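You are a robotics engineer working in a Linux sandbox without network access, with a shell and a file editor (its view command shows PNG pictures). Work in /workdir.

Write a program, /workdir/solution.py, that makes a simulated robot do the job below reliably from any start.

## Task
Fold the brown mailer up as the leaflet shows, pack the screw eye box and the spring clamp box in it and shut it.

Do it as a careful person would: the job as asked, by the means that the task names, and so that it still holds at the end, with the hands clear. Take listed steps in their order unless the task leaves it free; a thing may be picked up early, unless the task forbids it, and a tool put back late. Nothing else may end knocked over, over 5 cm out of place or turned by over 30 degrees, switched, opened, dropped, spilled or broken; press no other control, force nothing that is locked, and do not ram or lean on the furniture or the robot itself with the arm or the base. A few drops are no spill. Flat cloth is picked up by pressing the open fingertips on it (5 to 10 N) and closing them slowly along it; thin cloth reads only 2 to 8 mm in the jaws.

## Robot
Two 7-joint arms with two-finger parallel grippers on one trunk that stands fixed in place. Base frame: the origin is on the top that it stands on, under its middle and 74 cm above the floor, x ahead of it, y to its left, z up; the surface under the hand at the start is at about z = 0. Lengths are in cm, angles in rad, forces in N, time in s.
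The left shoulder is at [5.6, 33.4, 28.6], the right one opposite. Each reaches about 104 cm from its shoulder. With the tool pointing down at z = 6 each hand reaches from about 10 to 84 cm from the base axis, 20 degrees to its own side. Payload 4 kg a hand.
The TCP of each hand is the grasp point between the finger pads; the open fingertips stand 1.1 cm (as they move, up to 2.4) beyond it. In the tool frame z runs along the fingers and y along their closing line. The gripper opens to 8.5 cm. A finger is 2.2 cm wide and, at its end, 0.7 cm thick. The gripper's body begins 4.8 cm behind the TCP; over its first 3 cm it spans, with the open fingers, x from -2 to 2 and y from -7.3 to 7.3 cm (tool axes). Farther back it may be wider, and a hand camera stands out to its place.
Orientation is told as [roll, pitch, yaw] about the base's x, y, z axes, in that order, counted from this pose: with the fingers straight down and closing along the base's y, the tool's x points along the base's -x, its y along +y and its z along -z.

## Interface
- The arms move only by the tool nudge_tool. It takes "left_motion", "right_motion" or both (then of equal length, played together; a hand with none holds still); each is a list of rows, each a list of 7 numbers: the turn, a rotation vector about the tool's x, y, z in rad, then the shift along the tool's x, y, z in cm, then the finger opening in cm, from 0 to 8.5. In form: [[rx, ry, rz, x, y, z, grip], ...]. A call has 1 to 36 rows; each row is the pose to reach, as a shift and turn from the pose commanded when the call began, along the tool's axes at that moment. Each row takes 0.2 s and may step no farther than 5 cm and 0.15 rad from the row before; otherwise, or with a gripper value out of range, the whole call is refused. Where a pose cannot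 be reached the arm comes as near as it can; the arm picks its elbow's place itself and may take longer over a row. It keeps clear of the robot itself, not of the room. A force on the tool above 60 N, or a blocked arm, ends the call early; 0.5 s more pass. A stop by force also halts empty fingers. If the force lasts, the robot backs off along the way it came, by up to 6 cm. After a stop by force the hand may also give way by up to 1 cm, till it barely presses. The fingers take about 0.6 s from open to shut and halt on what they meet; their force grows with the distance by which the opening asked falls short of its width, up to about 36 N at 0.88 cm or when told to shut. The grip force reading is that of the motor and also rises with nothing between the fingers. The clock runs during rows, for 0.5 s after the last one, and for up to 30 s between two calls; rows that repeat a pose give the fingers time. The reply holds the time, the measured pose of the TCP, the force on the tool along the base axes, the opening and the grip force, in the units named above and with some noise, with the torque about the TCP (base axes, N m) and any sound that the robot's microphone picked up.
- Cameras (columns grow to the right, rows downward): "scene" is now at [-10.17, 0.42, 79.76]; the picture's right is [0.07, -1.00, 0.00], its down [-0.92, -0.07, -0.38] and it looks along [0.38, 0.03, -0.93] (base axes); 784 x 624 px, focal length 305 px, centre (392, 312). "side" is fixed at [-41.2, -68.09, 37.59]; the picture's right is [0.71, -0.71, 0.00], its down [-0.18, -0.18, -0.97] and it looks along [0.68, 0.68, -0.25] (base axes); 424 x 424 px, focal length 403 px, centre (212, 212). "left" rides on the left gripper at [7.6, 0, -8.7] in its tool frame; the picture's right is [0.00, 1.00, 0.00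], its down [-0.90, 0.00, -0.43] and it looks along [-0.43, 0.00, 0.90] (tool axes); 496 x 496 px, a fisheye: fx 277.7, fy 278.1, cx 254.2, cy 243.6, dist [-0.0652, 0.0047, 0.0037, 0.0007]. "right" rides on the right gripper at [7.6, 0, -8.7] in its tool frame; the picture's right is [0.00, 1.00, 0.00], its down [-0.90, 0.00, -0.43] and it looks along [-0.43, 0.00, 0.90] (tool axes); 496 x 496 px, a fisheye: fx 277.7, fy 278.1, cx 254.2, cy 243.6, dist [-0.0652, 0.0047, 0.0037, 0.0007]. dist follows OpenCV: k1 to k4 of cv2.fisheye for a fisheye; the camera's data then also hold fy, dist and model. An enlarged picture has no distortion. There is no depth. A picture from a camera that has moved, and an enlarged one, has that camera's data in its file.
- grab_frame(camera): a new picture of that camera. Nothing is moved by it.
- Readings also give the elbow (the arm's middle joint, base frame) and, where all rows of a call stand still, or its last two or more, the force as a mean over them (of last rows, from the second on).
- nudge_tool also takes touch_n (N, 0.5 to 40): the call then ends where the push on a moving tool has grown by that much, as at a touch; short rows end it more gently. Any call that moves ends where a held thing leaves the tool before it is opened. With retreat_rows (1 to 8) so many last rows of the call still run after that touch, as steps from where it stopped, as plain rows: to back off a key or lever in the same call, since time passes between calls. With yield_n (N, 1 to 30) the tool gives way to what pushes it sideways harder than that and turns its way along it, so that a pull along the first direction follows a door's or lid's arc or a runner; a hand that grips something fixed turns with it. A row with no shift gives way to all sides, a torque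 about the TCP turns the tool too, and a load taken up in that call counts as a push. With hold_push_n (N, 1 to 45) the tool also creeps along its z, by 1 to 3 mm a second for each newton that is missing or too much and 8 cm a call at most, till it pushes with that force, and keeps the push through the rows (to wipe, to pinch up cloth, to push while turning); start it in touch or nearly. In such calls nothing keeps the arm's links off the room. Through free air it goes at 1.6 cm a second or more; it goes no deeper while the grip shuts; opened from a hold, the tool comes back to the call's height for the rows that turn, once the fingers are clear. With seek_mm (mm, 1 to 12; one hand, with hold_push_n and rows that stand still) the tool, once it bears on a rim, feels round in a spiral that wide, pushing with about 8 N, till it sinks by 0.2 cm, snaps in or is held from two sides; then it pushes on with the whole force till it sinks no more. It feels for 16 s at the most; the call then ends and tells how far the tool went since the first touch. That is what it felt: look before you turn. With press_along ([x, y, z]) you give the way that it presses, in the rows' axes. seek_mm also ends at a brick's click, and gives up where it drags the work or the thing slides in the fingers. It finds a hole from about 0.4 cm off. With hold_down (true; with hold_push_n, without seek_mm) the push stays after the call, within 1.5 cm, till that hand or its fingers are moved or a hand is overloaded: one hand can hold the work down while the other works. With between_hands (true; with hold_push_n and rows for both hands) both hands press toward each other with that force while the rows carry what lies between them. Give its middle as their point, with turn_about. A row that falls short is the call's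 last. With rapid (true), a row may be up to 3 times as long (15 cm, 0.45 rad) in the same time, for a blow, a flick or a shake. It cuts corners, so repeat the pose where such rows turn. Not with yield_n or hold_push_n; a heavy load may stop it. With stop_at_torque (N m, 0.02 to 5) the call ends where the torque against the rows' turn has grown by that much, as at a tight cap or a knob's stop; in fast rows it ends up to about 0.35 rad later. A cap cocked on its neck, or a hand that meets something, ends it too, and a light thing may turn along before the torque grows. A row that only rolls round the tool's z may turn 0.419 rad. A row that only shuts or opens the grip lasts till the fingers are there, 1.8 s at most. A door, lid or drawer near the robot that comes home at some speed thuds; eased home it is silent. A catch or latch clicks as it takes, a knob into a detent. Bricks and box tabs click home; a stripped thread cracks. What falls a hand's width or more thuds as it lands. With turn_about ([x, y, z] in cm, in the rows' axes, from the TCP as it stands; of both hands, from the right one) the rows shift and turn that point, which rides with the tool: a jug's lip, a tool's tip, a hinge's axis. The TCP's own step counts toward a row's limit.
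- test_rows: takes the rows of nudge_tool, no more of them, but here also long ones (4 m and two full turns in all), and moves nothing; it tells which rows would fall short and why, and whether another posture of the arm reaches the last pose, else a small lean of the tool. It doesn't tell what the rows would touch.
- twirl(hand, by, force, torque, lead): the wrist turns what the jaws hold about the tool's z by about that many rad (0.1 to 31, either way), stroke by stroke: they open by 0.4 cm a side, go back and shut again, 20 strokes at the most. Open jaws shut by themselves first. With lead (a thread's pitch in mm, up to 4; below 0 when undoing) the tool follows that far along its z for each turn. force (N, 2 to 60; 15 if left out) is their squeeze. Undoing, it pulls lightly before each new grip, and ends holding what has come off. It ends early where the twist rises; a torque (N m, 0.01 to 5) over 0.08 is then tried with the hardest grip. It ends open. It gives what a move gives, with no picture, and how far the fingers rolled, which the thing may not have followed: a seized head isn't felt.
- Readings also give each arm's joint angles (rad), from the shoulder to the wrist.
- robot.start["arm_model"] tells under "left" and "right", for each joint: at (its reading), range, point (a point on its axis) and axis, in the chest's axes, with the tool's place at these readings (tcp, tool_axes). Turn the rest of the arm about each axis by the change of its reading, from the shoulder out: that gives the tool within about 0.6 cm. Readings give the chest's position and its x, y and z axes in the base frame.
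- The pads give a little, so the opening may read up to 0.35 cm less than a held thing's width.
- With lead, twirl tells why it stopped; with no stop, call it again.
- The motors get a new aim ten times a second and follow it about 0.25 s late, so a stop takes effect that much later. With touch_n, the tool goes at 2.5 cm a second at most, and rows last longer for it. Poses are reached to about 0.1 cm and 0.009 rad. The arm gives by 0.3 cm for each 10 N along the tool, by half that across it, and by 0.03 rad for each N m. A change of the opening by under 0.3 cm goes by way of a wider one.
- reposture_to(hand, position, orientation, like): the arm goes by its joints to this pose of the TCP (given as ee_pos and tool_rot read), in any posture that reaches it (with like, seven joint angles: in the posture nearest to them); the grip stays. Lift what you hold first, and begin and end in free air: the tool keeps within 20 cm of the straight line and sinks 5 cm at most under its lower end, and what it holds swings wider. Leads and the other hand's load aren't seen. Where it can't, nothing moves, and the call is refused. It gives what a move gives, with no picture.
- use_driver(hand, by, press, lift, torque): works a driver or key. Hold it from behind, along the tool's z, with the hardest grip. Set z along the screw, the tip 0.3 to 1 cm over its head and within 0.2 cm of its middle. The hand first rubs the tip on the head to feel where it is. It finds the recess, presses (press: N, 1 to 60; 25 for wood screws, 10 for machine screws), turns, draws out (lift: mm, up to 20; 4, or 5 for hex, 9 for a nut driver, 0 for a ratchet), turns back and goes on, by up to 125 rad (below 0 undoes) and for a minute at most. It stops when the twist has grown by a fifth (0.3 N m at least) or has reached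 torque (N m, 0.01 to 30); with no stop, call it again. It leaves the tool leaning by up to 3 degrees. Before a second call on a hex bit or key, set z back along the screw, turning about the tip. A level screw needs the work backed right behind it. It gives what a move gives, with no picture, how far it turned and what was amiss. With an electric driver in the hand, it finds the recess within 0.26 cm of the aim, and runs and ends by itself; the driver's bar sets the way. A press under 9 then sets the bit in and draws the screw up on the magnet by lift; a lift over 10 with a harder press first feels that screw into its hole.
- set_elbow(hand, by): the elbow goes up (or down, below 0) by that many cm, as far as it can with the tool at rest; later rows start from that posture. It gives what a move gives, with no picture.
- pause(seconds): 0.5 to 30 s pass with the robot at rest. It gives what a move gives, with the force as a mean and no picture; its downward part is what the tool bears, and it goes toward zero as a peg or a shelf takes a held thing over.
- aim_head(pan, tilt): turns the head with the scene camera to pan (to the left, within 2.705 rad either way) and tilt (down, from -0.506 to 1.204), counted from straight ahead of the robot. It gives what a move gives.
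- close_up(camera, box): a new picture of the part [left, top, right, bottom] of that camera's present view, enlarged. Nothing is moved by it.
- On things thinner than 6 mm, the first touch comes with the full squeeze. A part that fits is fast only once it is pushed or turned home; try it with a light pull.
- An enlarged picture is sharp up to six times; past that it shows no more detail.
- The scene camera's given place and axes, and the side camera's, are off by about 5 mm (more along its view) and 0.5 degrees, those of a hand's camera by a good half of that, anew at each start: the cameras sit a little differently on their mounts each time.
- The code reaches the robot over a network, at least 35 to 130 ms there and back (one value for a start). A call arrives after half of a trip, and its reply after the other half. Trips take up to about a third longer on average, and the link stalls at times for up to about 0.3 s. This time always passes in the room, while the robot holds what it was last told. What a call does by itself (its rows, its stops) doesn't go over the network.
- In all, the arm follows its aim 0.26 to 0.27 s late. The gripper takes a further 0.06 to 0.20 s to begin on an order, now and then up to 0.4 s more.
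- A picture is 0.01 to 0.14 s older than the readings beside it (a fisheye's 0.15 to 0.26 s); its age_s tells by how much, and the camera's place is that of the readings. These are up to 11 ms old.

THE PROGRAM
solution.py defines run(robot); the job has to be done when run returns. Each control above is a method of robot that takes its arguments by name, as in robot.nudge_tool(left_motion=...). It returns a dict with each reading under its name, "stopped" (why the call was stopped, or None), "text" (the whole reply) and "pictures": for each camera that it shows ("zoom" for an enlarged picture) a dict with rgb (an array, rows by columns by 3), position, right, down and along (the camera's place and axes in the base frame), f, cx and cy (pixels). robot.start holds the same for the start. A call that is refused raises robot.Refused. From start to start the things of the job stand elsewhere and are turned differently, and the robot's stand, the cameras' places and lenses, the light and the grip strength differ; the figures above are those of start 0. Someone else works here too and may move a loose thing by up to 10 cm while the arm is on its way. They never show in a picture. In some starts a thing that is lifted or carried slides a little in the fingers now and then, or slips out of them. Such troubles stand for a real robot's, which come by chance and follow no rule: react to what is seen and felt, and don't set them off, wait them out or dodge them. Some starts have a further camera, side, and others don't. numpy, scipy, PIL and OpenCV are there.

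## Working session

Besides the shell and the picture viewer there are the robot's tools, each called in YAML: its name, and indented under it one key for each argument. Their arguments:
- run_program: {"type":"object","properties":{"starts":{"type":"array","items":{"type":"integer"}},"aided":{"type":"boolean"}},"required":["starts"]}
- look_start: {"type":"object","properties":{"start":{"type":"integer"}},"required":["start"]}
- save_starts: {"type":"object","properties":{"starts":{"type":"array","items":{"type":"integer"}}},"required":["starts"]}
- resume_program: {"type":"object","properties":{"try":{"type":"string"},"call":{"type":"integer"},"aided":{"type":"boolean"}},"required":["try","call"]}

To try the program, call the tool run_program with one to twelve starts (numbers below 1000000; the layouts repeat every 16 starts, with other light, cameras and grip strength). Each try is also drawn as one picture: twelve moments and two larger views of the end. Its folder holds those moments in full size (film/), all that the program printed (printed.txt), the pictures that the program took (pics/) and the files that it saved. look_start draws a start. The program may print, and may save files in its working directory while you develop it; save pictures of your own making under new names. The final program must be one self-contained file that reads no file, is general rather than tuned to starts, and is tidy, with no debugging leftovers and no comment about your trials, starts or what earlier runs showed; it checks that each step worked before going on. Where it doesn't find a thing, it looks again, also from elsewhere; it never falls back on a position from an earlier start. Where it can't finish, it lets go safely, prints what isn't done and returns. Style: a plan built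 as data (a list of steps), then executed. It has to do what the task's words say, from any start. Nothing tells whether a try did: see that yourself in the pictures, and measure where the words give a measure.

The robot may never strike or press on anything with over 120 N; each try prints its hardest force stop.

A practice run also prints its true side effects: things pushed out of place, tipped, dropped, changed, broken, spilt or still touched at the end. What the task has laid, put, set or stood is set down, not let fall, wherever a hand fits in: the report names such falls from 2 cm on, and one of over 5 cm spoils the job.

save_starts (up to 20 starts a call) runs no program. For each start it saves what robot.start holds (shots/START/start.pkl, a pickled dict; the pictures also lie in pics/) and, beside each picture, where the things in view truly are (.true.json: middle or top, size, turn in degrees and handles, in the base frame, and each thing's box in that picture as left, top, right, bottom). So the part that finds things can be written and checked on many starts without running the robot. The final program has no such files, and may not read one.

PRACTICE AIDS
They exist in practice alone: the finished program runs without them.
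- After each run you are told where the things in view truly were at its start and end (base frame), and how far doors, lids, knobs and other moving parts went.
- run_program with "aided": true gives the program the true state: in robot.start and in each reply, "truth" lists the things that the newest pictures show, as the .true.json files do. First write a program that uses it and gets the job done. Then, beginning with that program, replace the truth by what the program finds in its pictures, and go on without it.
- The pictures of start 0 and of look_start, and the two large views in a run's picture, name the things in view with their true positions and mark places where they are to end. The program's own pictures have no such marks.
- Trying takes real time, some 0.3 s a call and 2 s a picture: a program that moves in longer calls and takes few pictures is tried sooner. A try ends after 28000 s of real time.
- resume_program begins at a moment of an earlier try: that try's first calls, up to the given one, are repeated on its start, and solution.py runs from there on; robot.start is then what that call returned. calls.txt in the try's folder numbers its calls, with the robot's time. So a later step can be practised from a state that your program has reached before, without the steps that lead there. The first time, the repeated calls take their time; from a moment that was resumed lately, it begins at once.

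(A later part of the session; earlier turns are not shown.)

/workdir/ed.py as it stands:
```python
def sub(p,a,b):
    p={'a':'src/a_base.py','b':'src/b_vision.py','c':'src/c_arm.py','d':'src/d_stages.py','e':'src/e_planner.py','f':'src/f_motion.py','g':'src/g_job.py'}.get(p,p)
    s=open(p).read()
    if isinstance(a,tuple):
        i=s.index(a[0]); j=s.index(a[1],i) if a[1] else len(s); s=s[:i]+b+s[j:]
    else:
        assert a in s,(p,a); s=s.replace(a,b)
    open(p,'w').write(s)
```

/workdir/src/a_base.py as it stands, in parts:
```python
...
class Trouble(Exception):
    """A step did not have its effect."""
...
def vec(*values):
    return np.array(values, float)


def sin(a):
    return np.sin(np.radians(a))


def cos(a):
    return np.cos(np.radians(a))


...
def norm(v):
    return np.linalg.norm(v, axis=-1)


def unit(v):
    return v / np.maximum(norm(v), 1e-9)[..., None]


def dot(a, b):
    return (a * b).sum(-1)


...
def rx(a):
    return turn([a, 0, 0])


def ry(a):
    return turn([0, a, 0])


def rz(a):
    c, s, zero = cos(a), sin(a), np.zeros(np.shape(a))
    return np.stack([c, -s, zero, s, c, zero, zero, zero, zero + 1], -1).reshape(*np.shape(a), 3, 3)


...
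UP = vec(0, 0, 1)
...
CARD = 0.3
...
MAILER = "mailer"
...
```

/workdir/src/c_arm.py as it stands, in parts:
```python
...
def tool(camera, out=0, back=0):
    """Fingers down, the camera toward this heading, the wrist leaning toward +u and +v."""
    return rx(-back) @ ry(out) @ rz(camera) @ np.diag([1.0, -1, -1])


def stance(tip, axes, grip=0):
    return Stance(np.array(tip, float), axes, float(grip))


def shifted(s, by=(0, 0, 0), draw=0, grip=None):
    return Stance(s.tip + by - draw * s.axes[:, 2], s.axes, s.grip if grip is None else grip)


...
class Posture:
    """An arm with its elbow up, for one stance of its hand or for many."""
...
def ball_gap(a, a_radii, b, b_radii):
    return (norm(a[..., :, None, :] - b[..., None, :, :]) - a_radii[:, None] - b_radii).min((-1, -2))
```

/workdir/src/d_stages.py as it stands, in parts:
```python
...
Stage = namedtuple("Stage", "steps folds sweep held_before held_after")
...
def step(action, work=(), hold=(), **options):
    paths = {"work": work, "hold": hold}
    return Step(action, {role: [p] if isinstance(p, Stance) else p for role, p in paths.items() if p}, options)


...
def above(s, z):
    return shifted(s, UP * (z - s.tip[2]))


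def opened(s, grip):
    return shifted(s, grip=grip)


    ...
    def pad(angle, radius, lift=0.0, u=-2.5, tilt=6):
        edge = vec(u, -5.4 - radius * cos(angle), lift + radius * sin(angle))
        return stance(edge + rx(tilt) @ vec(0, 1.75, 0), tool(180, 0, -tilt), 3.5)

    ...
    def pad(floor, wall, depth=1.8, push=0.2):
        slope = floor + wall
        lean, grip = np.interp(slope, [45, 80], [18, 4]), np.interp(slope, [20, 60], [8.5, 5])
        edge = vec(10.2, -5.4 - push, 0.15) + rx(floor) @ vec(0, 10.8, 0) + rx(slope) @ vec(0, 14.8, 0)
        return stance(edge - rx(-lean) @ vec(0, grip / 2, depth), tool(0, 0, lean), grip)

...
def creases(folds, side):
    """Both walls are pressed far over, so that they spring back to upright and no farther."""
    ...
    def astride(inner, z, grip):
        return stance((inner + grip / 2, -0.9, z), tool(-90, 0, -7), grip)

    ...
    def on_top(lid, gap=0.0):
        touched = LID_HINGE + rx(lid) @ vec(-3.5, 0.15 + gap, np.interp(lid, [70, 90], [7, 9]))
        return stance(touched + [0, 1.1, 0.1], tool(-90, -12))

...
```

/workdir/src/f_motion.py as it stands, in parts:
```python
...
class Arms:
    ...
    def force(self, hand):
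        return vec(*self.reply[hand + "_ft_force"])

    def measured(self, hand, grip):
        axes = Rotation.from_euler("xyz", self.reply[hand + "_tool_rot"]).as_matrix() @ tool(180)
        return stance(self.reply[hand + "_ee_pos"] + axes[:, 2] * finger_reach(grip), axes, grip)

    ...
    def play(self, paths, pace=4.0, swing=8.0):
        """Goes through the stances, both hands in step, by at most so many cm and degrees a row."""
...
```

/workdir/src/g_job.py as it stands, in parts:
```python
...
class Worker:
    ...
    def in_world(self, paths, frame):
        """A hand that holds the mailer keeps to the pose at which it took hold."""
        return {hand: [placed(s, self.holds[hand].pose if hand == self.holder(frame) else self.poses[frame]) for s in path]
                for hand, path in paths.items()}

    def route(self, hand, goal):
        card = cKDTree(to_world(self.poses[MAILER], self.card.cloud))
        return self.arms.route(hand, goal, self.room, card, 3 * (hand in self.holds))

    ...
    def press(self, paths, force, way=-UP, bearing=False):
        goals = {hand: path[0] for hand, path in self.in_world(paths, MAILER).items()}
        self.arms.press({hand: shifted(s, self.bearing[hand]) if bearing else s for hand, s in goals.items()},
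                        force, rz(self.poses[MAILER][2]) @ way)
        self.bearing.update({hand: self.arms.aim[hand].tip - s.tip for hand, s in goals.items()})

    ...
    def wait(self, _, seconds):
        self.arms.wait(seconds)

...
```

```bash
cd /workdir && cp -r src old/src_ctx7 && cat > /tmp/e.py <<'EOF'
from ed import sub
sub('d',('def creases(folds, side):','    ears_bent = '),'''def creases(folds, side):
    """Both walls are pressed far over, so that they spring back to upright and no farther."""
    def behind(wall, angle, radius, u=3.0, lean=0):
        v = 5.4 + radius * cos(angle) + 0.15 * sin(angle) + np.interp(angle, [90, 135], [1.25, 0.65])
        return stance((u, wall * v, 0.15 + radius * sin(angle) - 0.15 * cos(angle) + 1.1 * sin(lean)), tool(0, lean))

    def under_flap(angle, gap=0.0):
        """The fingers lie aslant under the flap's side edge, close to the lid."""
        edge = vec(7.7 + gap, 5.4, 0.15) + rx(angle) @ vec(0, np.interp(angle, [16, 50], [17.6, 16.3]), -0.15)
        return stance(edge + (0, 1.25 * sin(angle), 0) + ry(35) @ vec(1.1, 0, -2.4), tool(0, 35))

    far_side = stance((-19, 0, CARD + 0.1), tool(180, -7), 7.6)
    steps = [
        step("reach", work=above(under_flap(11.5, 2.5), 7), hold=above(far_side, 4)),
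        step("look"),
        step("move", work=under_flap(11.5, 2.5), hold=above(far_side, 1.3)),
        step("press", hold=far_side, push=(0, 0, -30)),
        step("move", work=[under_flap(11.5), under_flap(16, -0.2)], pace=1.2),
        step("move", work=[under_flap(a, -0.3) for a in range(24, 88, 9)]
             + [behind(1, a, 13.3, 6.8, 35) for a in (97, 108, 120)] + [behind(1, 128, 12.5, 5, 20)], pace=2),
        step("move", work=[behind(1, 132, 10), behind(1, 134, 6)], pace=2),
        step("move", work=[behind(1, a, 6) for a in (141, 148, 155, 162)], pace=0.4),
        step("wait", seconds=3),
        step("move", work=[behind(1, 134, 6), behind(1, 131, 12)]
             + [behind(1, a, 17.5) for a in (126, 112, 100, 88, 74)]
             + [stance((3, v, z), tool(0)) for v, z in ((12, 23), (-12.5, 23), (-12.5, 0.8), (-11, 1.6), (-9.2, 2.8))]
             + [behind(-1, a, np.interp(a, [90, 130], [3.5, 4.6])) for a in (90, 105, 120, 134)], pace=3.5),
        step("move", work=[behind(-1, a, 4.6) for a in (144, 154, 164)], pace=0.4),
        step("wait", seconds=2),
        step("move", work=[behind(-1, a, 4.4) for a in (130, 110, 90, 70)] + [stance((3, -9, 9), tool(0))], pace=3),
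        step("move", hold=above(far_side, 9)),
    ]
''')
sub('d','''        step("press", work=floor, force=37),
        step("press", work=floor, force=5, way=(0, -1, 0), bearing=True),
        step("press", hold=pad(0, 6.1), force=2.5),
        step("find_edge", hold=pad(0, 5.3), force=14, way=(0, 1, 0)),
''','''        step("press", work=floor, push=(0, -4, -35)),
        step("press", hold=pad(0, 6.1), push=(0, 0, -2.5)),
        step("find_edge", hold=pad(0, 5.3), push=(0, 14, -4)),
''')
sub('d','step("press", work=top, force=14)','step("press", work=top, push=(0, 0, -16))')
sub('d','step("press", hold=on_top(90), force=7)','step("press", hold=on_top(90), push=(0, 0, -7))')
sub('d','"front": 79, "back": 9, "floor": 7}','"front": 79, "back": 9, "floor": 7, "lid": 1, ("wing", side): 1}')
sub('d','''    return Stage(steps, {**folds, "front": 79, "back": 9, "floor": 7, "lid": 1, ("wing", side): 1}, sweep, True, True)''','''    after = {**folds, "front": 79, "back": 9, "floor": 7, "lid": 1, ("wing", 1): 1, ("wing", -1): 1}
    return Stage(steps, after, sweep, True, True)''')
sub('d','''(5.8, 2.4, 3.7),
            (7, 2.2, 2.5), (8, 2.2, 1.5), (8.6, 2.2, 0.7))] + [pinch] * 3, pace=2),
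        step("move", work=[opened(pinch, 2.5)] * 3 + [above(opened(pinch, 2.5), 7.5), above(top, 7.5), above(top, 6.8)]),
''','''(5.8, 2.4, 3.7),
            (7, 2.4, 2.5), (8, 2.4, 1.5), (8.6, 2.4, 0.7))] + [pinch] * 2, pace=2),
        step("move", work=[above(pinch, 1.2), above(opened(pinch, 1), 0.9), above(opened(pinch, 1), 0.8)], pace=0.25),
        step("move", work=[above(opened(pinch, 2.5), z) for z in (0.8, 0.8, 7.5)] + [above(top, 7.5), above(top, 6.8)]),
''')
sub('d','astride(8.95, 2.2, 0)','astride(8.95, 2.4, 0)')
sub('f',('    def press(self, goals, force, way):','    def route('),'''    def press(self, goals, push):
        """Leans on from these stances till each hand pushes with this force."""
        give, tolerance = 1 / vec(13, 13, 30), vec(2.2, 2.2, 1.1) + 0.1 * abs(push) + 0.15 * norm(push[:2]) * UP
        leans = dict.fromkeys(goals, push * give)
        for _ in range(9):
            self.play({hand: [shifted(s, leans[hand])] * 3 for hand, s in goals.items()}, pace=0.7)
            lack = {hand: push + self.force(hand) for hand in goals}
            if all((abs(lack[hand]) < tolerance).all() for hand in goals):
                return
            for hand in goals:
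                in_the_air = norm(self.force(hand)) < 1.5
                leans[hand] = leans[hand] + np.clip(lack[hand] * give + 0.12 * in_the_air * unit(push), -0.6, 0.6)
        raise Trouble("a hand found nothing to press on")

''')
sub('g',('    def press(self, paths, force','    def wait('),'''    def press(self, paths, push, bearing=False):
        goals = {hand: path[0] for hand, path in self.in_world(paths, MAILER).items()}
        self.arms.press({hand: shifted(s, self.bearing[hand]) if bearing else s for hand, s in goals.items()},
                        rz(self.poses[MAILER][2]) @ push)
        self.bearing.update({hand: self.arms.aim[hand].tip - s.tip for hand, s in goals.items()})

    def find_edge(self, paths, push):
        """Presses sideways on an edge of the mailer, and takes the mailer to be where that is felt."""
        self.press(paths, push, bearing=True)
        way = rz(self.poses[MAILER][2]) @ unit(vec(*push[:2], 0))
        for hand, (expected,) in self.in_world(paths, MAILER).items():
            beyond = way * dot(self.arms.measured(hand, expected.grip).tip - expected.tip, way)
            self.poses[MAILER], self.bearing[hand] = self.poses[MAILER] + beyond, self.bearing[hand] - beyond

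''')
sub('g','for hand, s in touches.items()}, 6)','for hand, s in touches.items()}, (0, 0, -6))')
sub('b','bare > 0.07','bare > 0.1')
EOF
python3 /tmp/e.py 2>&1 || PYTHONPATH=. python3 /tmp/e.py; ./mk 9 1
```

```text
16:29:32
```

```bash
cd /workdir && python3 - <<'EOF'
from ed import sub
sub('f','vec(2.2, 2.2, 1.1) + 0.1 * abs(push) + 0.15 * norm(push[:2]) * UP','vec(2.2, 2.2, 1.1) + vec(0.02, 0.02, 0.12) * norm(push)')
sub('d','push=(0, 14, -4)','push=(0, 14, -3)')
EOF
./mk 9 1
```

```text
16:29:44
```

run_program:
  starts: [2,3,10]
  aided: true

```text
start 2: the program ran to its end; ended at 347 s after 166 calls; force stops 0; side effects: none; picture: runs/059_start2/film.png
truly, at the start (base frame, cm): brown mailer middle [24.8, -12.2, 0.2], turned 114.0 degrees; screw eye box middle [19.1, -37.0, 1.0], turned 74.0 degrees; brown mailer inside top [24.4, -12.4, 0.3], turned 114.0 degrees; spring clamp box middle [21.8, 23.3, 0.9], turned 58.0 degrees; brown mailer front wall middle [32.2, -8.9, 0.2], turned to 0.0 degrees (shut 90.0, open 0.0); brown mailer left inner wall middle [32.2, -28.8, 0.2], turned to 0.0 degrees (shut 90.0, open 0.0); brown mailer left front ear middle [36.7, -19.3, 0.2], turned to -0.0 degrees (shut 90.0, open 0.0); brown mailer right front ear middle [27.4, 1.4, 0.2], turned to -0.0 degrees (shut 90.0, open 0.0); brown mailer left wall top middle [31.0, -26.1, 0.2], turned to 0.0 degrees (shut 90.0, open 0.0); brown mailer left outer wall middle [29.7, -23.2, 0.2], turned to -0.0 degrees (shut 90.0, open 0.0)
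truly, at the end (base frame, cm): brown mailer middle [19.0, -21.0, 0.2], turned 119.0 degrees; screw eye box middle [28.8, 41.7, 1.0], turned 75.0 degrees; brown mailer inside top [18.6, -21.2, 0.3], turned 119.0 degrees; spring clamp box middle [21.8, 23.3, 0.9], turned 58.0 degrees; brown mailer front wall middle [23.8, -18.3, 2.9], turned to 86.4 degrees (shut 90.0, open 0.0); brown mailer right front ear middle [18.8, -8.2, 2.7], turned to -10.9 degrees (shut 90.0, open 0.0); brown mailer left front ear middle [26.2, -27.4, 2.9], turned to 87.0 degrees (shut 90.0, open 0.0); brown mailer right outer wall middle [13.1, -10.4, 0.2], turned to 0.2 degrees (shut 90.0, open 0.0); brown mailer back wall middle [13.6, -24.0, 2.8], turned to 73.9 degrees (shut 90.0, open 0.0); brown mailer left outer wall middle [24.8, -31.6, 0.2], turned to 0.0 degrees (shut 90.0, open 0.0); brown mailer right wall top middle [11.6, -7.7, 0.2], turned to -0.1 degrees (shut 90.0, open 0.0); brown mailer lid middle [11.7, -25.0, 10.5], turned to 0.6 degrees (shut 90.0, open 0.0); brown mailer left back ear middle [20.2, -31.3, 3.3], turned to 74.1 degrees (shut 90.0, open 0.0); brown mailer right lid wing middle [6.8, -16.1, 10.6], turned to 1.1 degrees (shut 90.0, open 0.0); brown mailer right inner wall middle [10.2, -5.0, 0.2], turned to 0.1 degrees (shut 90.0, open 0.0); brown mailer left wall top middle [26.3, -34.3, 0.2], turned to 0.0 degrees (shut 90.0, open 0.0)
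truly, parts that move: brown mailer front wall turns from 90 (shut) to 0 (open) degrees: 0 at the start, 0 to 149.8 on the way, 86.4 at the end; brown mailer left inner wall turns from 90 (shut) to 0 (open) degrees: 0 at the start, 0 to 0 on the way, 0 at the end; brown mailer left front ear turns from 90 (shut) to 0 (open) degrees: -0 at the start, -30.8 to 157.6 on the way, 87 at the end; brown mailer right front ear turns from 90 (shut) to 0 (open) degrees: -0 at the start, -30.8 to 0.1 on the way, -10.9 at the end; brown mailer left wall top turns from 90 (shut) to 0 (open) degrees: 0 at the start, 0 to 0 on the way, 0 at the end; brown mailer left outer wall turns from 90 (shut) to 0 (open) degrees: -0 at the start, -0.1 to 0.3 on the way, 0 at the end; brown mailer right outer wall turns from 90 (shut) to 0 (open) degrees: -0 at the start, -0 to 2.7 on the way, 0.2 at the end; brown mailer back wall turns from 90 (shut) to 0 (open) degrees: -0 at the start, -0 to 153 on the way, 73.9 at the end
Going over it again, as "raise the back wall" did not take.

start 3: the program ran to its end; ended at 349 s after 188 calls; force stops 1, the hardest at 60 N; side effects: parcel front is still touched; picture: runs/059_start3/film.png
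truly, at the start (base frame, cm): brown mailer middle [27.8, 42.7, 0.2], turned -123.0 degrees; screw eye box middle [60.3, 56.1, 1.0], turned 28.0 degrees; brown mailer inside top [28.2, 42.5, 0.3], turned -123.0 degrees; spring clamp box middle [12.6, 10.2, 0.9], turned 116.0 degrees; brown mailer left back ear middle [40.8, 47.8, 0.2], turned to 0.0 degrees (shut 90.0, open 0.0); brown mailer left lid wing middle [47.0, 42.3, 0.2], turned to 0.0 degrees (shut 90.0, open 0.0); brown mailer left wall top middle [36.2, 55.4, 0.2], turned to 0.0 degrees (shut 90.0, open 0.0); brown mailer left outer wall middle [34.5, 52.8, 0.2], turned to -0.0 degrees (shut 90.0, open 0.0); brown mailer left inner wall middle [37.9, 57.9, 0.2], turned to 0.0 degrees (shut 90.0, open 0.0); brown mailer back wall middle [34.6, 38.2, 0.2], turned to -0.0 degrees (shut 90.0, open 0.0); brown mailer lid middle [41.3, 33.8, 0.2], turned to -0.0 degrees (shut 90.0, open 0.0); brown mailer right lid wing middle [35.7, 25.3, 0.2], turned to 0.0 degrees (shut 90.0, open 0.0); brown mailer left front ear middle [27.4, 56.6, 0.2], turned to -0.0 degrees (shut 90.0, open 0.0); leaflet middle [63.2, 21.3, 13.3], turned -126.0 degrees; brown mailer tuck flap middle [47.6, 29.6, 0.2], turned to -0.0 degrees (shut 90.0, open 0.0); brown mailer right back ear middle [28.2, 28.8, 0.2], turned to 0.0 degrees (shut 90.0, open 0.0)
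truly, at the end (base frame, cm): brown mailer middle [32.5, 28.7, 0.2], turned 92.0 degrees; screw eye box middle [60.3, 56.1, 1.0], turned 28.0 degrees; brown mailer inside top [32.1, 28.7, 0.3], turned 92.0 degrees; spring clamp box middle [12.6, 10.2, 0.9], turned 116.0 degrees; brown mailer left front ear middle [35.9, 19.7, 2.8], turned to 86.1 degrees (shut 90.0, open 0.0); brown mailer front wall middle [37.9, 28.9, 2.9], turned to 90.0 degrees (shut 90.0, open 0.0); brown mailer right inner wall middle [32.1, 40.2, 5.9], turned to 68.9 degrees (shut 90.0, open 0.0); brown mailer right lid wing middle [25.0, 38.6, 10.8], turned to 1.1 degrees (shut 90.0, open 0.0); brown mailer right wall top middle [32.0, 42.3, 4.1], turned to 35.5 degrees (shut 90.0, open 0.0); brown mailer right back ear middle [28.7, 37.8, 3.1], turned to 85.6 degrees (shut 90.0, open 0.0); brown mailer right front ear middle [35.2, 37.9, 2.8], turned to 87.2 degrees (shut 90.0, open 0.0); brown mailer left outer wall middle [33.0, 16.6, 0.2], turned to 0.7 degrees (shut 90.0, open 0.0); brown mailer right outer wall middle [32.1, 40.1, 2.0], turned to 40.4 degrees (shut 90.0, open 0.0); brown mailer left back ear middle [29.3, 19.0, 3.1], turned to 75.5 degrees (shut 90.0, open 0.0); brown mailer lid middle [25.3, 28.4, 10.7], turned to 0.2 degrees (shut 90.0, open 0.0); brown mailer left wall top middle [33.1, 13.5, 0.2], turned to 1.2 degrees (shut 90.0, open 0.0)
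truly, parts that move: brown mailer left back ear turns from 90 (shut) to 0 (open) degrees: 0 at the start, -42.8 to 138.6 on the way, 75.5 at the end; brown mailer left lid wing turns from 90 (shut) to 0 (open) degrees: 0 at the start, 0 to 1.3 on the way, 1.1 at the end; brown mailer left wall top turns from 90 (shut) to 0 (open) degrees: 0 at the start, -0.3 to 2 on the way, 1.2 at the end; brown mailer left outer wall turns from 90 (shut) to 0 (open) degrees: -0 at the start, -0 to 4.5 on the way, 0.7 at the end; brown mailer left inner wall turns from 90 (shut) to 0 (open) degrees: 0 at the start, -0.3 to 1.6 on the way, 1.3 at the end; brown mailer back wall turns from 90 (shut) to 0 (open) degrees: -0 at the start, -0 to 152.7 on the way, 79.3 at the end; brown mailer lid turns from 90 (shut) to 0 (open) degrees: -0 at the start, -1.1 to 10.7 on the way, 0.2 at the end; brown mailer right lid wing turns from 90 (shut) to 0 (open) degrees: 0 at the start, 0 to 2.2 on the way, 1.1 at the end
Going over it again, as an arm stopped short (stopped in row 5 (right hand): the force on the tool passed its limit at 60 N (the readings are from after the stop); the commanded pose is now the measured one).

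start 10: the program ran to its end; ended at 303 s after 156 calls; force stops 1, the hardest at 60 N; side effects: parcel front is still touched; parcel left back ear is still touched; picture: runs/059_start10/film.png
truly, at the start (base frame, cm): brown mailer middle [33.5, 41.2, 0.2], turned 99.0 degrees; screw eye box middle [55.4, 52.7, 1.0], turned -155.0 degrees; brown mailer inside top [33.1, 41.1, 0.3], turned 99.0 degrees; spring clamp box middle [20.1, 15.7, 0.9], turned -155.0 degrees; leaflet middle [52.5, 10.1, 13.3], turned -143.0 degrees; brown mailer left inner wall middle [36.5, 23.2, 0.2], turned to 0.0 degrees (shut 90.0, open 0.0); brown mailer left wall top middle [36.0, 26.2, 0.2], turned to 0.0 degrees (shut 90.0, open 0.0); brown mailer right front ear middle [39.6, 53.7, 0.2], turned to -0.0 degrees (shut 90.0, open 0.0); brown mailer right wall top middle [31.0, 56.2, 0.2], turned to 0.0 degrees (shut 90.0, open 0.0); brown mailer right inner wall middle [30.5, 59.2, 0.2], turned to 0.0 degrees (shut 90.0, open 0.0); brown mailer right outer wall middle [31.5, 53.1, 0.2], turned to -0.0 degrees (shut 90.0, open 0.0); brown mailer left outer wall middle [35.5, 29.3, 0.2], turned to -0.0 degrees (shut 90.0, open 0.0); brown mailer left back ear middle [27.5, 28.7, 0.2], turned to 0.0 degrees (shut 90.0, open 0.0); brown mailer front wall middle [41.5, 42.5, 0.2], turned to 0.0 degrees (shut 90.0, open 0.0); brown mailer right back ear middle [23.8, 51.1, 0.2], turned to 0.0 degrees (shut 90.0, open 0.0); brown mailer left front ear middle [43.3, 31.3, 0.2], turned to -0.0 degrees (shut 90.0, open 0.0)
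truly, at the end (base frame, cm): brown mailer middle [31.4, 27.4, 0.2], turned 40.0 degrees; screw eye box middle [23.2, -3.2, 1.0], turned -120.0 degrees; brown mailer inside top [31.1, 27.7, 0.3], turned 40.0 degrees; spring clamp box middle [29.3, -19.1, 0.9], turned -91.0 degrees; brown mailer left back ear middle [21.8, 24.1, 3.2], turned to 78.3 degrees (shut 90.0, open 0.0); brown mailer left outer wall middle [22.2, 19.6, 0.2], turned to 0.1 degrees (shut 90.0, open 0.0); brown mailer front wall middle [34.9, 23.3, 2.9], turned to 89.9 degrees (shut 90.0, open 0.0); brown mailer right front ear middle [43.8, 30.3, 2.8], turned to -10.5 degrees (shut 90.0, open 0.0); brown mailer left front ear middle [26.5, 15.7, 2.8], turned to -10.5 degrees (shut 90.0, open 0.0); brown mailer left wall top middle [19.8, 17.6, 0.2], turned to -0.1 degrees (shut 90.0, open 0.0); brown mailer right outer wall middle [40.6, 35.2, 0.2], turned to 0.1 degrees (shut 90.0, open 0.0); brown mailer left lid wing middle [19.0, 26.4, 10.8], turned to 1.2 degrees (shut 90.0, open 0.0); brown mailer back wall middle [27.6, 31.9, 2.9], turned to 79.7 degrees (shut 90.0, open 0.0); brown mailer left inner wall middle [17.5, 15.7, 0.2], turned to 0.1 degrees (shut 90.0, open 0.0); brown mailer right wall top middle [43.0, 37.2, 0.2], turned to 0.1 degrees (shut 90.0, open 0.0); brown mailer lid middle [26.7, 33.0, 10.7], turned to 0.9 degrees (shut 90.0, open 0.0)
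truly, parts that move: brown mailer left inner wall turns from 90 (shut) to 0 (open) degrees: 0 at the start, -0.1 to 2 on the way, 0.1 at the end; brown mailer left wall top turns from 90 (shut) to 0 (open) degrees: 0 at the start, -0.2 to 3.9 on the way, -0.1 at the end; brown mailer right front ear turns from 90 (shut) to 0 (open) degrees: -0 at the start, -30 to 0.2 on the way, -10.5 at the end; brown mailer right wall top turns from 90 (shut) to 0 (open) degrees: 0 at the start, -0.1 to 0.1 on the way, 0.1 at the end; brown mailer right inner wall turns from 90 (shut) to 0 (open) degrees: 0 at the start, 0 to 0.1 on the way, 0.1 at the end; brown mailer right outer wall turns from 90 (shut) to 0 (open) degrees: -0 at the start, -0 to 0.5 on the way, 0.1 at the end; brown mailer left outer wall turns from 90 (shut) to 0 (open) degrees: -0 at the start, -0 to 2.8 on the way, 0.1 at the end; brown mailer left back ear turns from 90 (shut) to 0 (open) degrees: 0 at the start, -47.1 to 78.3 on the way, 78.3 at the end
Going over it again, as an arm stopped short (stopped in row 4 (right hand): the force on the tool passed its limit at 60 N (the readings are from after the stop); the commanded pose is now the measured one).
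```

```bash
cd /workdir; cat > lg <<'EOF'
#!/bin/bash
# ./lg START [N lines] [width]: tail of newest log for that start
d=$(ls -d runs/*_start$1 | sort -V | tail -1); echo $d; grep -v "left the tool" $d/log.txt | grep -vE "^#[0-9]+ t[0-9]+ (reach|wait|take)[^=]*$" | tail -${2:-12} | sed -E 's/np\.(int64|float32|float64)//g; s/ +/ /g; s/\[ /[/g; s/ \]/]/g; s/\((0\.[0-9]{2})[0-9]*\)/\1/; s/ t[0-9]+ / /; s/ F\[-?[01] -?[01] -?[01]\]//g; s/ move / /; s/\. / /g; s/\.\]/]/g; s/\(the readings.*//' | cut -c1-${3:-170}
EOF
./lg 2 100
```

```text
runs/059_start2
#11 look err[0.3 0.1 -0.4] 120/125,0.01
#12 L[1.6 0 0.7] g7.2 
#13 L[1.4 0 0.7] g4.6 
#14 L[1.4 0 4] F[0 -1 -2] g4.6 
#21 L[48.7 -26.5 0.8] g4.6 
#22 L[48.9 -26.6 5.9] g6.6 
#25 press L[6.9 17.9 0.3] F[1 0 6] g4.0 R[-0.2 -6 0.3] F[1 2 5] g4.0 
#29 drag err[-0.2 -0.1 -0.1] 
#43 look err[-0.1 -0.2 0] 473/486,0.01
#44 R[1.7 2.9 1.6] g6.5 L[-2.7 -10.2 1] g3.6 
#46 press R[1.5 2.6 0.5] F[-1 4 32] g6.9 
#47 press L[-2.7 -10 0.2] F[2 0 2] g3.6 
#50 press L[-2.8 -8.9 0.1] F[2 -15 4] g3.9 
#51 L[-2.8 -7.2 4.1] F[-1 -11 4] g3.8 FW=46 
#52 L[-5.7 -4.5 3.9] F[-1 -6 1] g3.7 FW=76 
#53 L[-5.7 -5.4 1.3] F[1 -2 1] g0.3 FW=90 
#55 R[1.8 2.8 9.1] g6.5 
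#55 finish raise the front wall 473/486,0.01
#58 carry err[-0.4 -0.2 -0] 
#59 L[-5.7 -8.2 9.1] g5.0 err[-0.4 -1.3 -0] FW=51 
#66 look err[-0.3 0.1 -0.4] 434/580,0.00
#67 L[5.3 -5.8 1.7] F[-1 2 6] g0.6 err[-0.3 -0.8 -0.4] FW=83 
#74 look err[-0.2 0.1 -0.4] 346/413,0.01
#75 R[-10.7 17.6 9] g8.5 L[5.2 -5.5 2.7] g0.4 err[-0.6 0.7 -0.4] BW=3 
#76 R[-10.7 16 2.9] g8.5 err[-0.7 0.7 -0.4] 
#77 R[-10.8 14.3 7.7] g8.5 L[5.3 -5.5 1.6] F[1 1 4] g0.4 BW=0 FW=88 
#78 R[-10.6 -1.1 20.4] g5.0 
#80 R[-10.7 17.1 13.9] g8.5 
TROUBLE 83 raise the back wall finish "raise the back wall" did not take
#83 finish raise the back wall 379/454,0.01
#87 park err[-0.2 -1.6 -2] FW=51 
#88 park err[-0.2 -1.6 -2] 
#96 look err[-0.2 0.2 -0.1] 430/535,0.01
#97 L[5.3 -5.5 1.6] F[0 2 6] g0.3 err[-0.3 -0.5 -0.1] FW=89 
#101 look err[-0.2 0.1 -0.4] 382/421,0.01
#102 R[-10.4 17.3 9.1] g8.5 L[5.4 -5.4 2.7] g0.3 ROW=3 
#103 R[-10.4 15.9 2.8] F[-2 4 0] g8.5 err[-0.4 0.5 -0.4] 
#104 R[-10.2 14.9 7.8] F[-1 4 0] g8.5 L[5.3 -5.3 1.5] F[2 -4 6] g0.3 err[-0.2 0.7 -0.4] BW=8 FW=100 L=6 
#105 R[-10 1.3 20.3] F[-1 2 1] g5.0 err[-0.1 2.6 -1.4] BW=32 FW=140 LFE=-7 L=11 RFE=-7 
#107 R[-10 17.3 13.8] g8.5 BW=8 FW=90 LFE=-1 L=-1 RFE=-2 
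#110 finish raise the back wall 405/469,0.02
#111 L[5.2 -7 8.9] g5.0 FW=80 
#116 look err[-0.1 0.1 0.1] 245/264,0.00
#117 R[-9.8 23 0.6] g0.0 L[18.9 0.2 1.4] g7.6 ROW=0 
#121 press L[18.9 0.3 0.1] F[-1 -1 28] g8.2 
#122 R[-6.9 22.8 2.4] g0.0 BW=14 
#123 R[-4.9 -1 10.7] F[-1 1 2] g0.0 BW=122 L=6 
#124 R[-2.8 2.4 4.8] F[0 2 2] g0.0 BW=128 L=3 
#125 R[-2.8 1.1 3.3] F[6 9 30] g0.0 BW=146 LBE=-15 RBE=-15 
#126 wait BW=153 LBE=-44 RBE=-44 
#127 R[-2.9 -3 3.7] F[0 -2 0] g0.0 BW=85 FW=132 LBE=-18 RBE=-18 
#128 R[-2.9 -2.1 2.7] F[5 -5 26] g0.0 FW=145 LFE=-15 RFE=-15 
#129 wait FW=150 LFE=-31 RFE=-31 
#130 R[-2.9 -9.1 9.1] g0.0 FW=86 LFE=-11 RFE=-11 
#132 L[19 -0 9] g7.6 
#135 finish crease both walls 152/170,0.00
#140 look err[-0.1 0.1 0.2] 217/252,0.02
#141 L[5.2 -5.4 1.4] g0.3 FW=90 
#143 carry err[-0.2 -0 -0.1] BW=82 
#147 look err[-0.2 -0.1 -0.1] 159/216,0.03
 ! 148 right hand out of reach, approached as far as the arm can: row 26 (row 26: the arm would meet the other arm; short by 0.9 cm and 0.052 rad)
#148 R[-4.5 2 1.3] g4.1 BW=77 LBE=135 
#150 R[-11.7 -8.6 2.3] F[0 0 -2] g0.0 LBE=74 
#151 R[-6.7 -3 2.2] g0.0 LFE=158 
#153 R[-9.1 -1.7 8.8] g0.0 LFE=87 
 seen/true LBE 88/74
#156 finish fold in the left ears 232/263,0.02
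#157 L[5.2 -6.9 9.1] g5.0 FW=87 
#163 reach R[1.5 -13.4 9] g7.5 err[3.3 -4.6 26] BW=74 L=1 
 seen/true LBE 84/74
TROUBLE 166 fold in the right ears look the mailer has moved
#166 look err[0.1 -0.2 -0.1] 357/428,0.01
END 166 346.2 60 BW=74 FW=86 LBE=74 LFE=87 RBE=-18 RFE=-11
```

```bash
cd /workdir && ./lg 3 75 150 | grep -vE "look err\[-?0\.?[0-2]? -?0\.?[0-2]? " ; ./lg 10 42 150 | grep -vE "look err\[-?0\.?[0-2]? -?0\.?[0-2]? "
```

```text
runs/059_start3
#46 R[1.7 2.9 1.6] g6.5 L[-2.5 -10.1 1] g3.5 
#53 press R[1.6 2.4 0.6] F[2 4 32] g6.8 
#55 press L[-2.4 -10 0.2] F[-1 1 3] g3.5 
#56 press L[-2.5 -8.9 0.2] F[0 -16 2] g3.8 
#57 L[-2.5 -7.2 4.1] F[-2 -10 4] g3.7 FW=46 
#58 L[-5.4 -4.4 3.9] F[0 -6 1] g3.6 FW=78 
#59 L[-5.3 -5.4 1.3] F[0 -2 1] g0.3 FW=90 
#61 R[1.5 2.5 11.8] g6.4 
#61 finish raise the front wall 319/354,0.01
#68 carry err[0.2 0 0.3] 
#69 L[-5.2 -7.8 9] g5.0 err[0.2 -1 0.3] FW=51 
#75 R[-5.4 -5.4 1.5] F[-1 1 4] g0.3 FW=89 
#83 L[10.5 17.2 8.9] g8.5 R[-5.6 -5.3 2.7] g0.3 LOW=3 
#84 L[10.6 16 2.9] F[3 3 0] g8.5 err[0.4 0.5 0.7] 
#85 L[10.7 14.8 7.7] F[3 4 0] g8.5 R[-5.4 -5.3 1.5] F[-4 -5 5] g0.3 err[0.3 0.6 -0.3] BW=8 FW=99 L=6 
#86 L[10.2 1.1 20.3] F[1 3 2] g5.1 err[-0 2.4 0.7] BW=32 FW=140 LFE=-7 L=11 RFE=-6 
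#88 L[10.1 17.2 14] g8.5 BW=8 FW=89 LFE=-2 L=-1 RFE=-1 
#91 finish raise the back wall 459/510,0.03
#93 carry err[0 0.3 0.3] 
#94 R[-5.4 -6.9 8.8] g5.0 FW=79 
#100 L[9.8 23 1] g0.0 R[-19 0.1 1.2] g7.6 
#103 press R[-19 0.1 0.3] F[-1 -2 27] g7.9 LOW=-0 
#104 L[7.2 22.8 2.3] g0.0 BW=14 
#105 L[5 -1.2 10.4] g0.0 L=7 
#106 L[3.1 2.3 4.7] F[1 1 2] g0.0 BW=129 L=3 
#107 L[3 1.1 3.3] F[-1 10 28] g0.0 BW=146 LBE=-15 RBE=-15 
#108 wait BW=153 LBE=-43 RBE=-43 
#109 L[3 -3.2 3.6] F[0 -3 0] g0.0 BW=85 FW=130 LBE=-17 RBE=-17 
#110 L[3.1 -2.4 2.6] F[-5 -6 24] g0.0 FW=145 LFE=-14 RFE=-14 
#111 wait FW=150 LFE=-29 RFE=-29 
#112 L[2.8 -9.2 9] g0.0 FW=86 LFE=-10 RFE=-10 
#114 R[-19.2 0.2 8.5] g7.6 
#117 finish crease both walls 220/247,0.03
#123 L[5.5 -5.4 1.4] g0.3 FW=90 
#126 carry err[-0 -0.1 0.3] BW=82 
#131 reach R[-17.8 5.6 8] g8.5 BW=77 
 ! 135 right hand out of reach, approached as far as the arm can: row 26 (row 26: the arm would meet the other arm; short by 1.2 cm and 0.052 rad)
#135 R[-4.4 2.2 1.2] g4.0 BW=80 LBE=138 
#137 R[-11.2 -8.1 2.4] g0.0 LBE=76 
#138 R[-6.1 -2.5 2.5] g0.0 BW=77 LFE=156 
#140 R[-8.7 -1.5 9.2] g0.0 LFE=86 L=1 
 seen/true LBE 87/76
#143 finish fold in the left ears 225/319,0.03
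#144 L[5.5 -6.8 9] g5.0 FW=86 
 seen/true LBE 86/76
#154 R[-5.4 -5.4 1.5] F[-1 1 3] g0.3 FW=90 
#156 carry err[0.1 -0.1 0.3] 
 seen/true LBE 86/76
#163 L[3.8 3 1.2] g4.0 RBE=154 
#165 L[11.5 -8.1 2.3] g0.0 RBE=86 
#166 L[6.3 -2.7 2.5] g0.0 RFE=157 
#168 L[8.9 -1.6 9.1] g0.0 RFE=88 
 seen/true LBE 87/76
#171 finish fold in the right ears 328/374,0.02
#178 L[21.9 0.1 2.2] g0.0 R[-5.5 -5.4 3.6] g0.3 FW=84 LOW=4 
#179 L[20.9 0.1 2.8] g0.0 
#180 L[19.7 -0 3.2] F[3 0 0] g0.0 R[-5.3 -5.5 1.5] F[-2 0 1] g0.3 FW=90 LOW=1 RIW=10 ROW=18 RWT=11 
#181 L[10.9 0 9.4] g0.0 RIW=6 ROW=83 RWT=7 
#182 L[8.9 -0.8 2.5] F[-1 0 4] g1.2 RBE=90 RIW=118 ROW=90 RWT=55 
#183 L[8.9 -0.7 0.9] F[-2 -1 4] g1.2 BW=79 RIW=123 
#184 L[9 0.7 6.9] g0.0 RBE=86 RIW=77 ROW=41 RWT=38 
#187 press L[9 0.7 6.2] F[-1 0 18] g0.0 RIW=83 ROW=38 
#188 L[9.1 0.7 9] g0.0 RIW=69 
TROUBLE 188 roll in the right wall listen there was no click
#188 listen 
END 188 349.1 56 BW=79 FW=90 LBE=76 LFE=86 RBE=86 RFE=87 RIW=69 ROW=40 RWT=36
runs/059_start10
#85 L[5.4 -5.4 1.3] F[-2 3 0] g0.3 FW=89 
#87 R[-2.5 3.2 8.3] g6.5 
#87 finish raise the front wall 273/337,0.01
#90 carry err[-0.3 -0.3 -0.7] 
#91 L[5.1 -8.3 9.3] g5.1 err[-0.4 -1.6 -0.7] FW=51 
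#100 R[-5.7 -5.4 1.6] F[-1 1 4] g0.3 FW=89 
#108 L[10.5 17.2 9] g8.5 R[-5.8 -5.4 2.8] F[0 -1 2] g0.3 LOW=3 LWT=4 
#109 L[10.3 15.8 2.9] g8.5 
#110 L[10.2 14.6 7.6] g8.5 R[-5.6 -5.3 1.7] F[-2 -2 4] g0.3 BW=6 FW=102 L=4 
#111 L[10 1.2 20.3] F[0 2 1] g5.1 err[-0.2 2.4 0.7] BW=33 FW=140 LFE=-7 L=11 RFE=-7 
#113 L[10 17 14.1] g8.5 BW=9 FW=89 LFE=-2 LWT=1 L=-1 RFE=-1 
#116 finish raise the back wall 388/475,0.01
#118 carry err[-0 0.2 -0.7] 
#119 R[-5.9 -6.9 9] g5.0 FW=80 
#125 L[9.8 23.1 1] g0.0 R[-19.1 0.4 1.3] g7.7 LOW=0 
#129 press R[-19.1 0.6 0.2] F[0 -2 28] g7.9 
#130 L[7.1 22.7 2.3] g0.0 BW=14 
#131 L[5 -1.1 10.4] g0.0 BW=123 L=7 
#132 L[2.7 2.3 4.4] F[1 2 0] g0.0 BW=132 L=2 
#133 L[2.7 1.3 3.2] F[-2 13 29] g0.0 BW=146 LBE=-17 RBE=-17 
#134 wait BW=154 LBE=-47 RBE=-47 
#135 L[2.8 -3.4 3.5] F[0 -3 1] g0.0 BW=86 FW=130 LBE=-20 RBE=-20 
#136 L[2.8 -2.3 2.6] F[-7 -9 22] g0.0 FW=145 LFE=-14 RFE=-14 
#137 wait FW=150 LFE=-30 RFE=-30 
#138 L[2.6 -9.4 9.1] g0.0 FW=86 LFE=-10 RFE=-10 
#140 R[-19.3 0.1 9] g7.6 
#143 finish crease both walls 219/260,0.01
#149 L[5.3 -5.4 1.5] g0.3 FW=90 
#151 carry err[-0.2 -0.1 0.3] 
#152 reach R[-17.7 5.3 7.8] g8.5 BW=83 
 seen/true LBE -2/-20
 ! 156 right hand out of reach, approached as far as the arm can: row 23 (row 23: joint 7 at its end (1 is at the shoulder); short by 0.8 cm and 0.157
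 ! 156 the right forearm leant on something, up to 16 N
 ! 156 stopped in row 24 (right hand): the arm was blocked (forearm on something outside); the commanded pose is now the measured one
TROUBLE 156 fold in the right ears an arm stopped short (stopped in row 24 (right hand): the arm was blocked (forearm on something outside); the comma
#156 R[-8 1.1 1.6] g4.0 BW=80 LBE=78 
END 156 303.0 49 BW=80 FW=90 LBE=78 LFE=-10 RBE=-20 RFE=-10
```

```bash
cd /workdir && cat > qq.py <<'EOF'
import sys, numpy as np, glob
exec("".join(open(f).read() for f in sorted(glob.glob("src/*.py"))))
np.set_printoptions(precision=1, suppress=True, linewidth=200)
run, a, b = sys.argv[1], int(sys.argv[2]), int(sys.argv[3])
q = np.loadtxt(f"runs/{run}/q.txt"); calls = {int(l.split()[0]): l.split()[3] for l in open(f"runs/{run}/calls.txt") if l[0].isdigit()}
last = {}
for n in sorted(set(q[:, -1].astype(int))):
    P = {}
    for r in q[q[:, -1] == n]:
        h = "left" if r[0] else "right"
        axes = Rotation.from_euler("xyz", r[4:7]).as_matrix() @ tool(180)
        s = stance(r[1:4] + axes[:, 2] * 2.2, axes, 4); P[h] = (Posture(h, s), Posture(h, s, r[14:17]), r)
    if a <= n <= b:
        o = []
        for h, (m, t, r) in P.items():
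            if n == a or abs(r[1:7] - last[h][1:7]).max() > 0.1: o.append(f"{h[0]} {r[1:4]} j7 {np.degrees(r[13]) * (1 if h == 'right' else -1):.0f}/{m.last_joint:.0f} drift {norm(m.elbow - t.elbow):.0f}")
        g = [ball_gap(P['left'][i].limbs, P['left'][i].limb_radii, P['right'][i].limbs, P['right'][i].limb_radii) for i in (0, 1)]
        print(n, calls.get(n, '')[:5], *o, "gap %.1f/%.1f" % tuple(g))
    last = {h: P[h][2] for h in P}
EOF
python3 qq.py 059_start2 143 163; python3 qq.py 059_start3 131 135;  python3 qq.py 059_start3 163 163; python3 qq.py 058_start1 118 118; python3 qq.py 058_start1 147 147; python3 qq.py 059_start10 151 156
```

```text
143 nudge l [20.1 -8.4  3.8] j7 -131/-144 drift 5 r [ 45.8 -56.1  27.3] j7 -34/-40 drift 2 gap 20.3/19.4
144 nudge r [ 32.7 -31.2   9.3] j7 -36/-57 drift 0 gap 17.6/17.5
148 nudge r [ 24.  -19.5   3.4] j7 -72/13 drift 45 gap 0.3/0.4
150 nudge r [ 36.  -15.6   4.7] j7 -46/29 drift 47 gap 10.7/10.7
151 nudge r [ 28.6 -17.4   4.6] j7 -61/27 drift 47 gap 5.5/5.5
153 nudge r [ 29.9 -19.8  11.2] j7 -54/31 drift 48 gap 8.2/8.2
157 nudge l [20.9 -7.2 11.2] j7 -135/-145 drift 4 gap 8.6/8.6
158 nudge l [16.1  6.8 27.1] j7 -142/-141 drift 1 gap 22.7/24.2
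159 nudge r [ 29.9 -19.8  10.3] j7 -54/31 drift 48 gap 22.4/24.2
160 repos r [ 30.5 -20.   13. ] j7 8/4 drift 1 gap 21.8/22.3
161 nudge gap 21.8/22.3
162 repos r [ 30.  -13.2  10.5] j7 -73/-75 drift 1 gap 14.8/14.8
163 nudge gap 14.8/14.8
131 nudge l [33.5 31.9  3.8] j7 94/114 drift 2 r [32.1  5.8  9. ] j7 -135/-148 drift 5 gap 22.3/22.3
135 nudge r [30.8 20.2  3.3] j7 -51/-45 drift 10 gap 0.8/0.8
163 nudge l [30.1 32.2  3.3] j7 25/3 drift 9 r [38.1 23.5  3.9] j7 -145/-148 drift 1 gap -0.4/-0.0
118 nudge l [20.2 -6.8  3.8] j7 -132/-138 drift 2 r [ 24.6 -17.7   3.2] j7 19/16 drift 3 gap -0.6/-1.3
147 nudge l [ 27.3 -10.4   3.1] j7 83/43 drift 31 r [ 31.9 -21.2   3.8] j7 -103/-133 drift 4 gap 0.0/0.0
151 nudge l [38.9 26.7  3.9] j7 61/51 drift 3 r [ 9.6 -5.2 26.4] j7 128/127 drift 0 gap 24.7/26.6
152 nudge r [14.  20.   8.9] j7 88/104 drift 2 gap 8.4/9.4
156 nudge r [24.7 22.5  3.8] j7 176/-134 drift 35 gap 6.2/6.2
```

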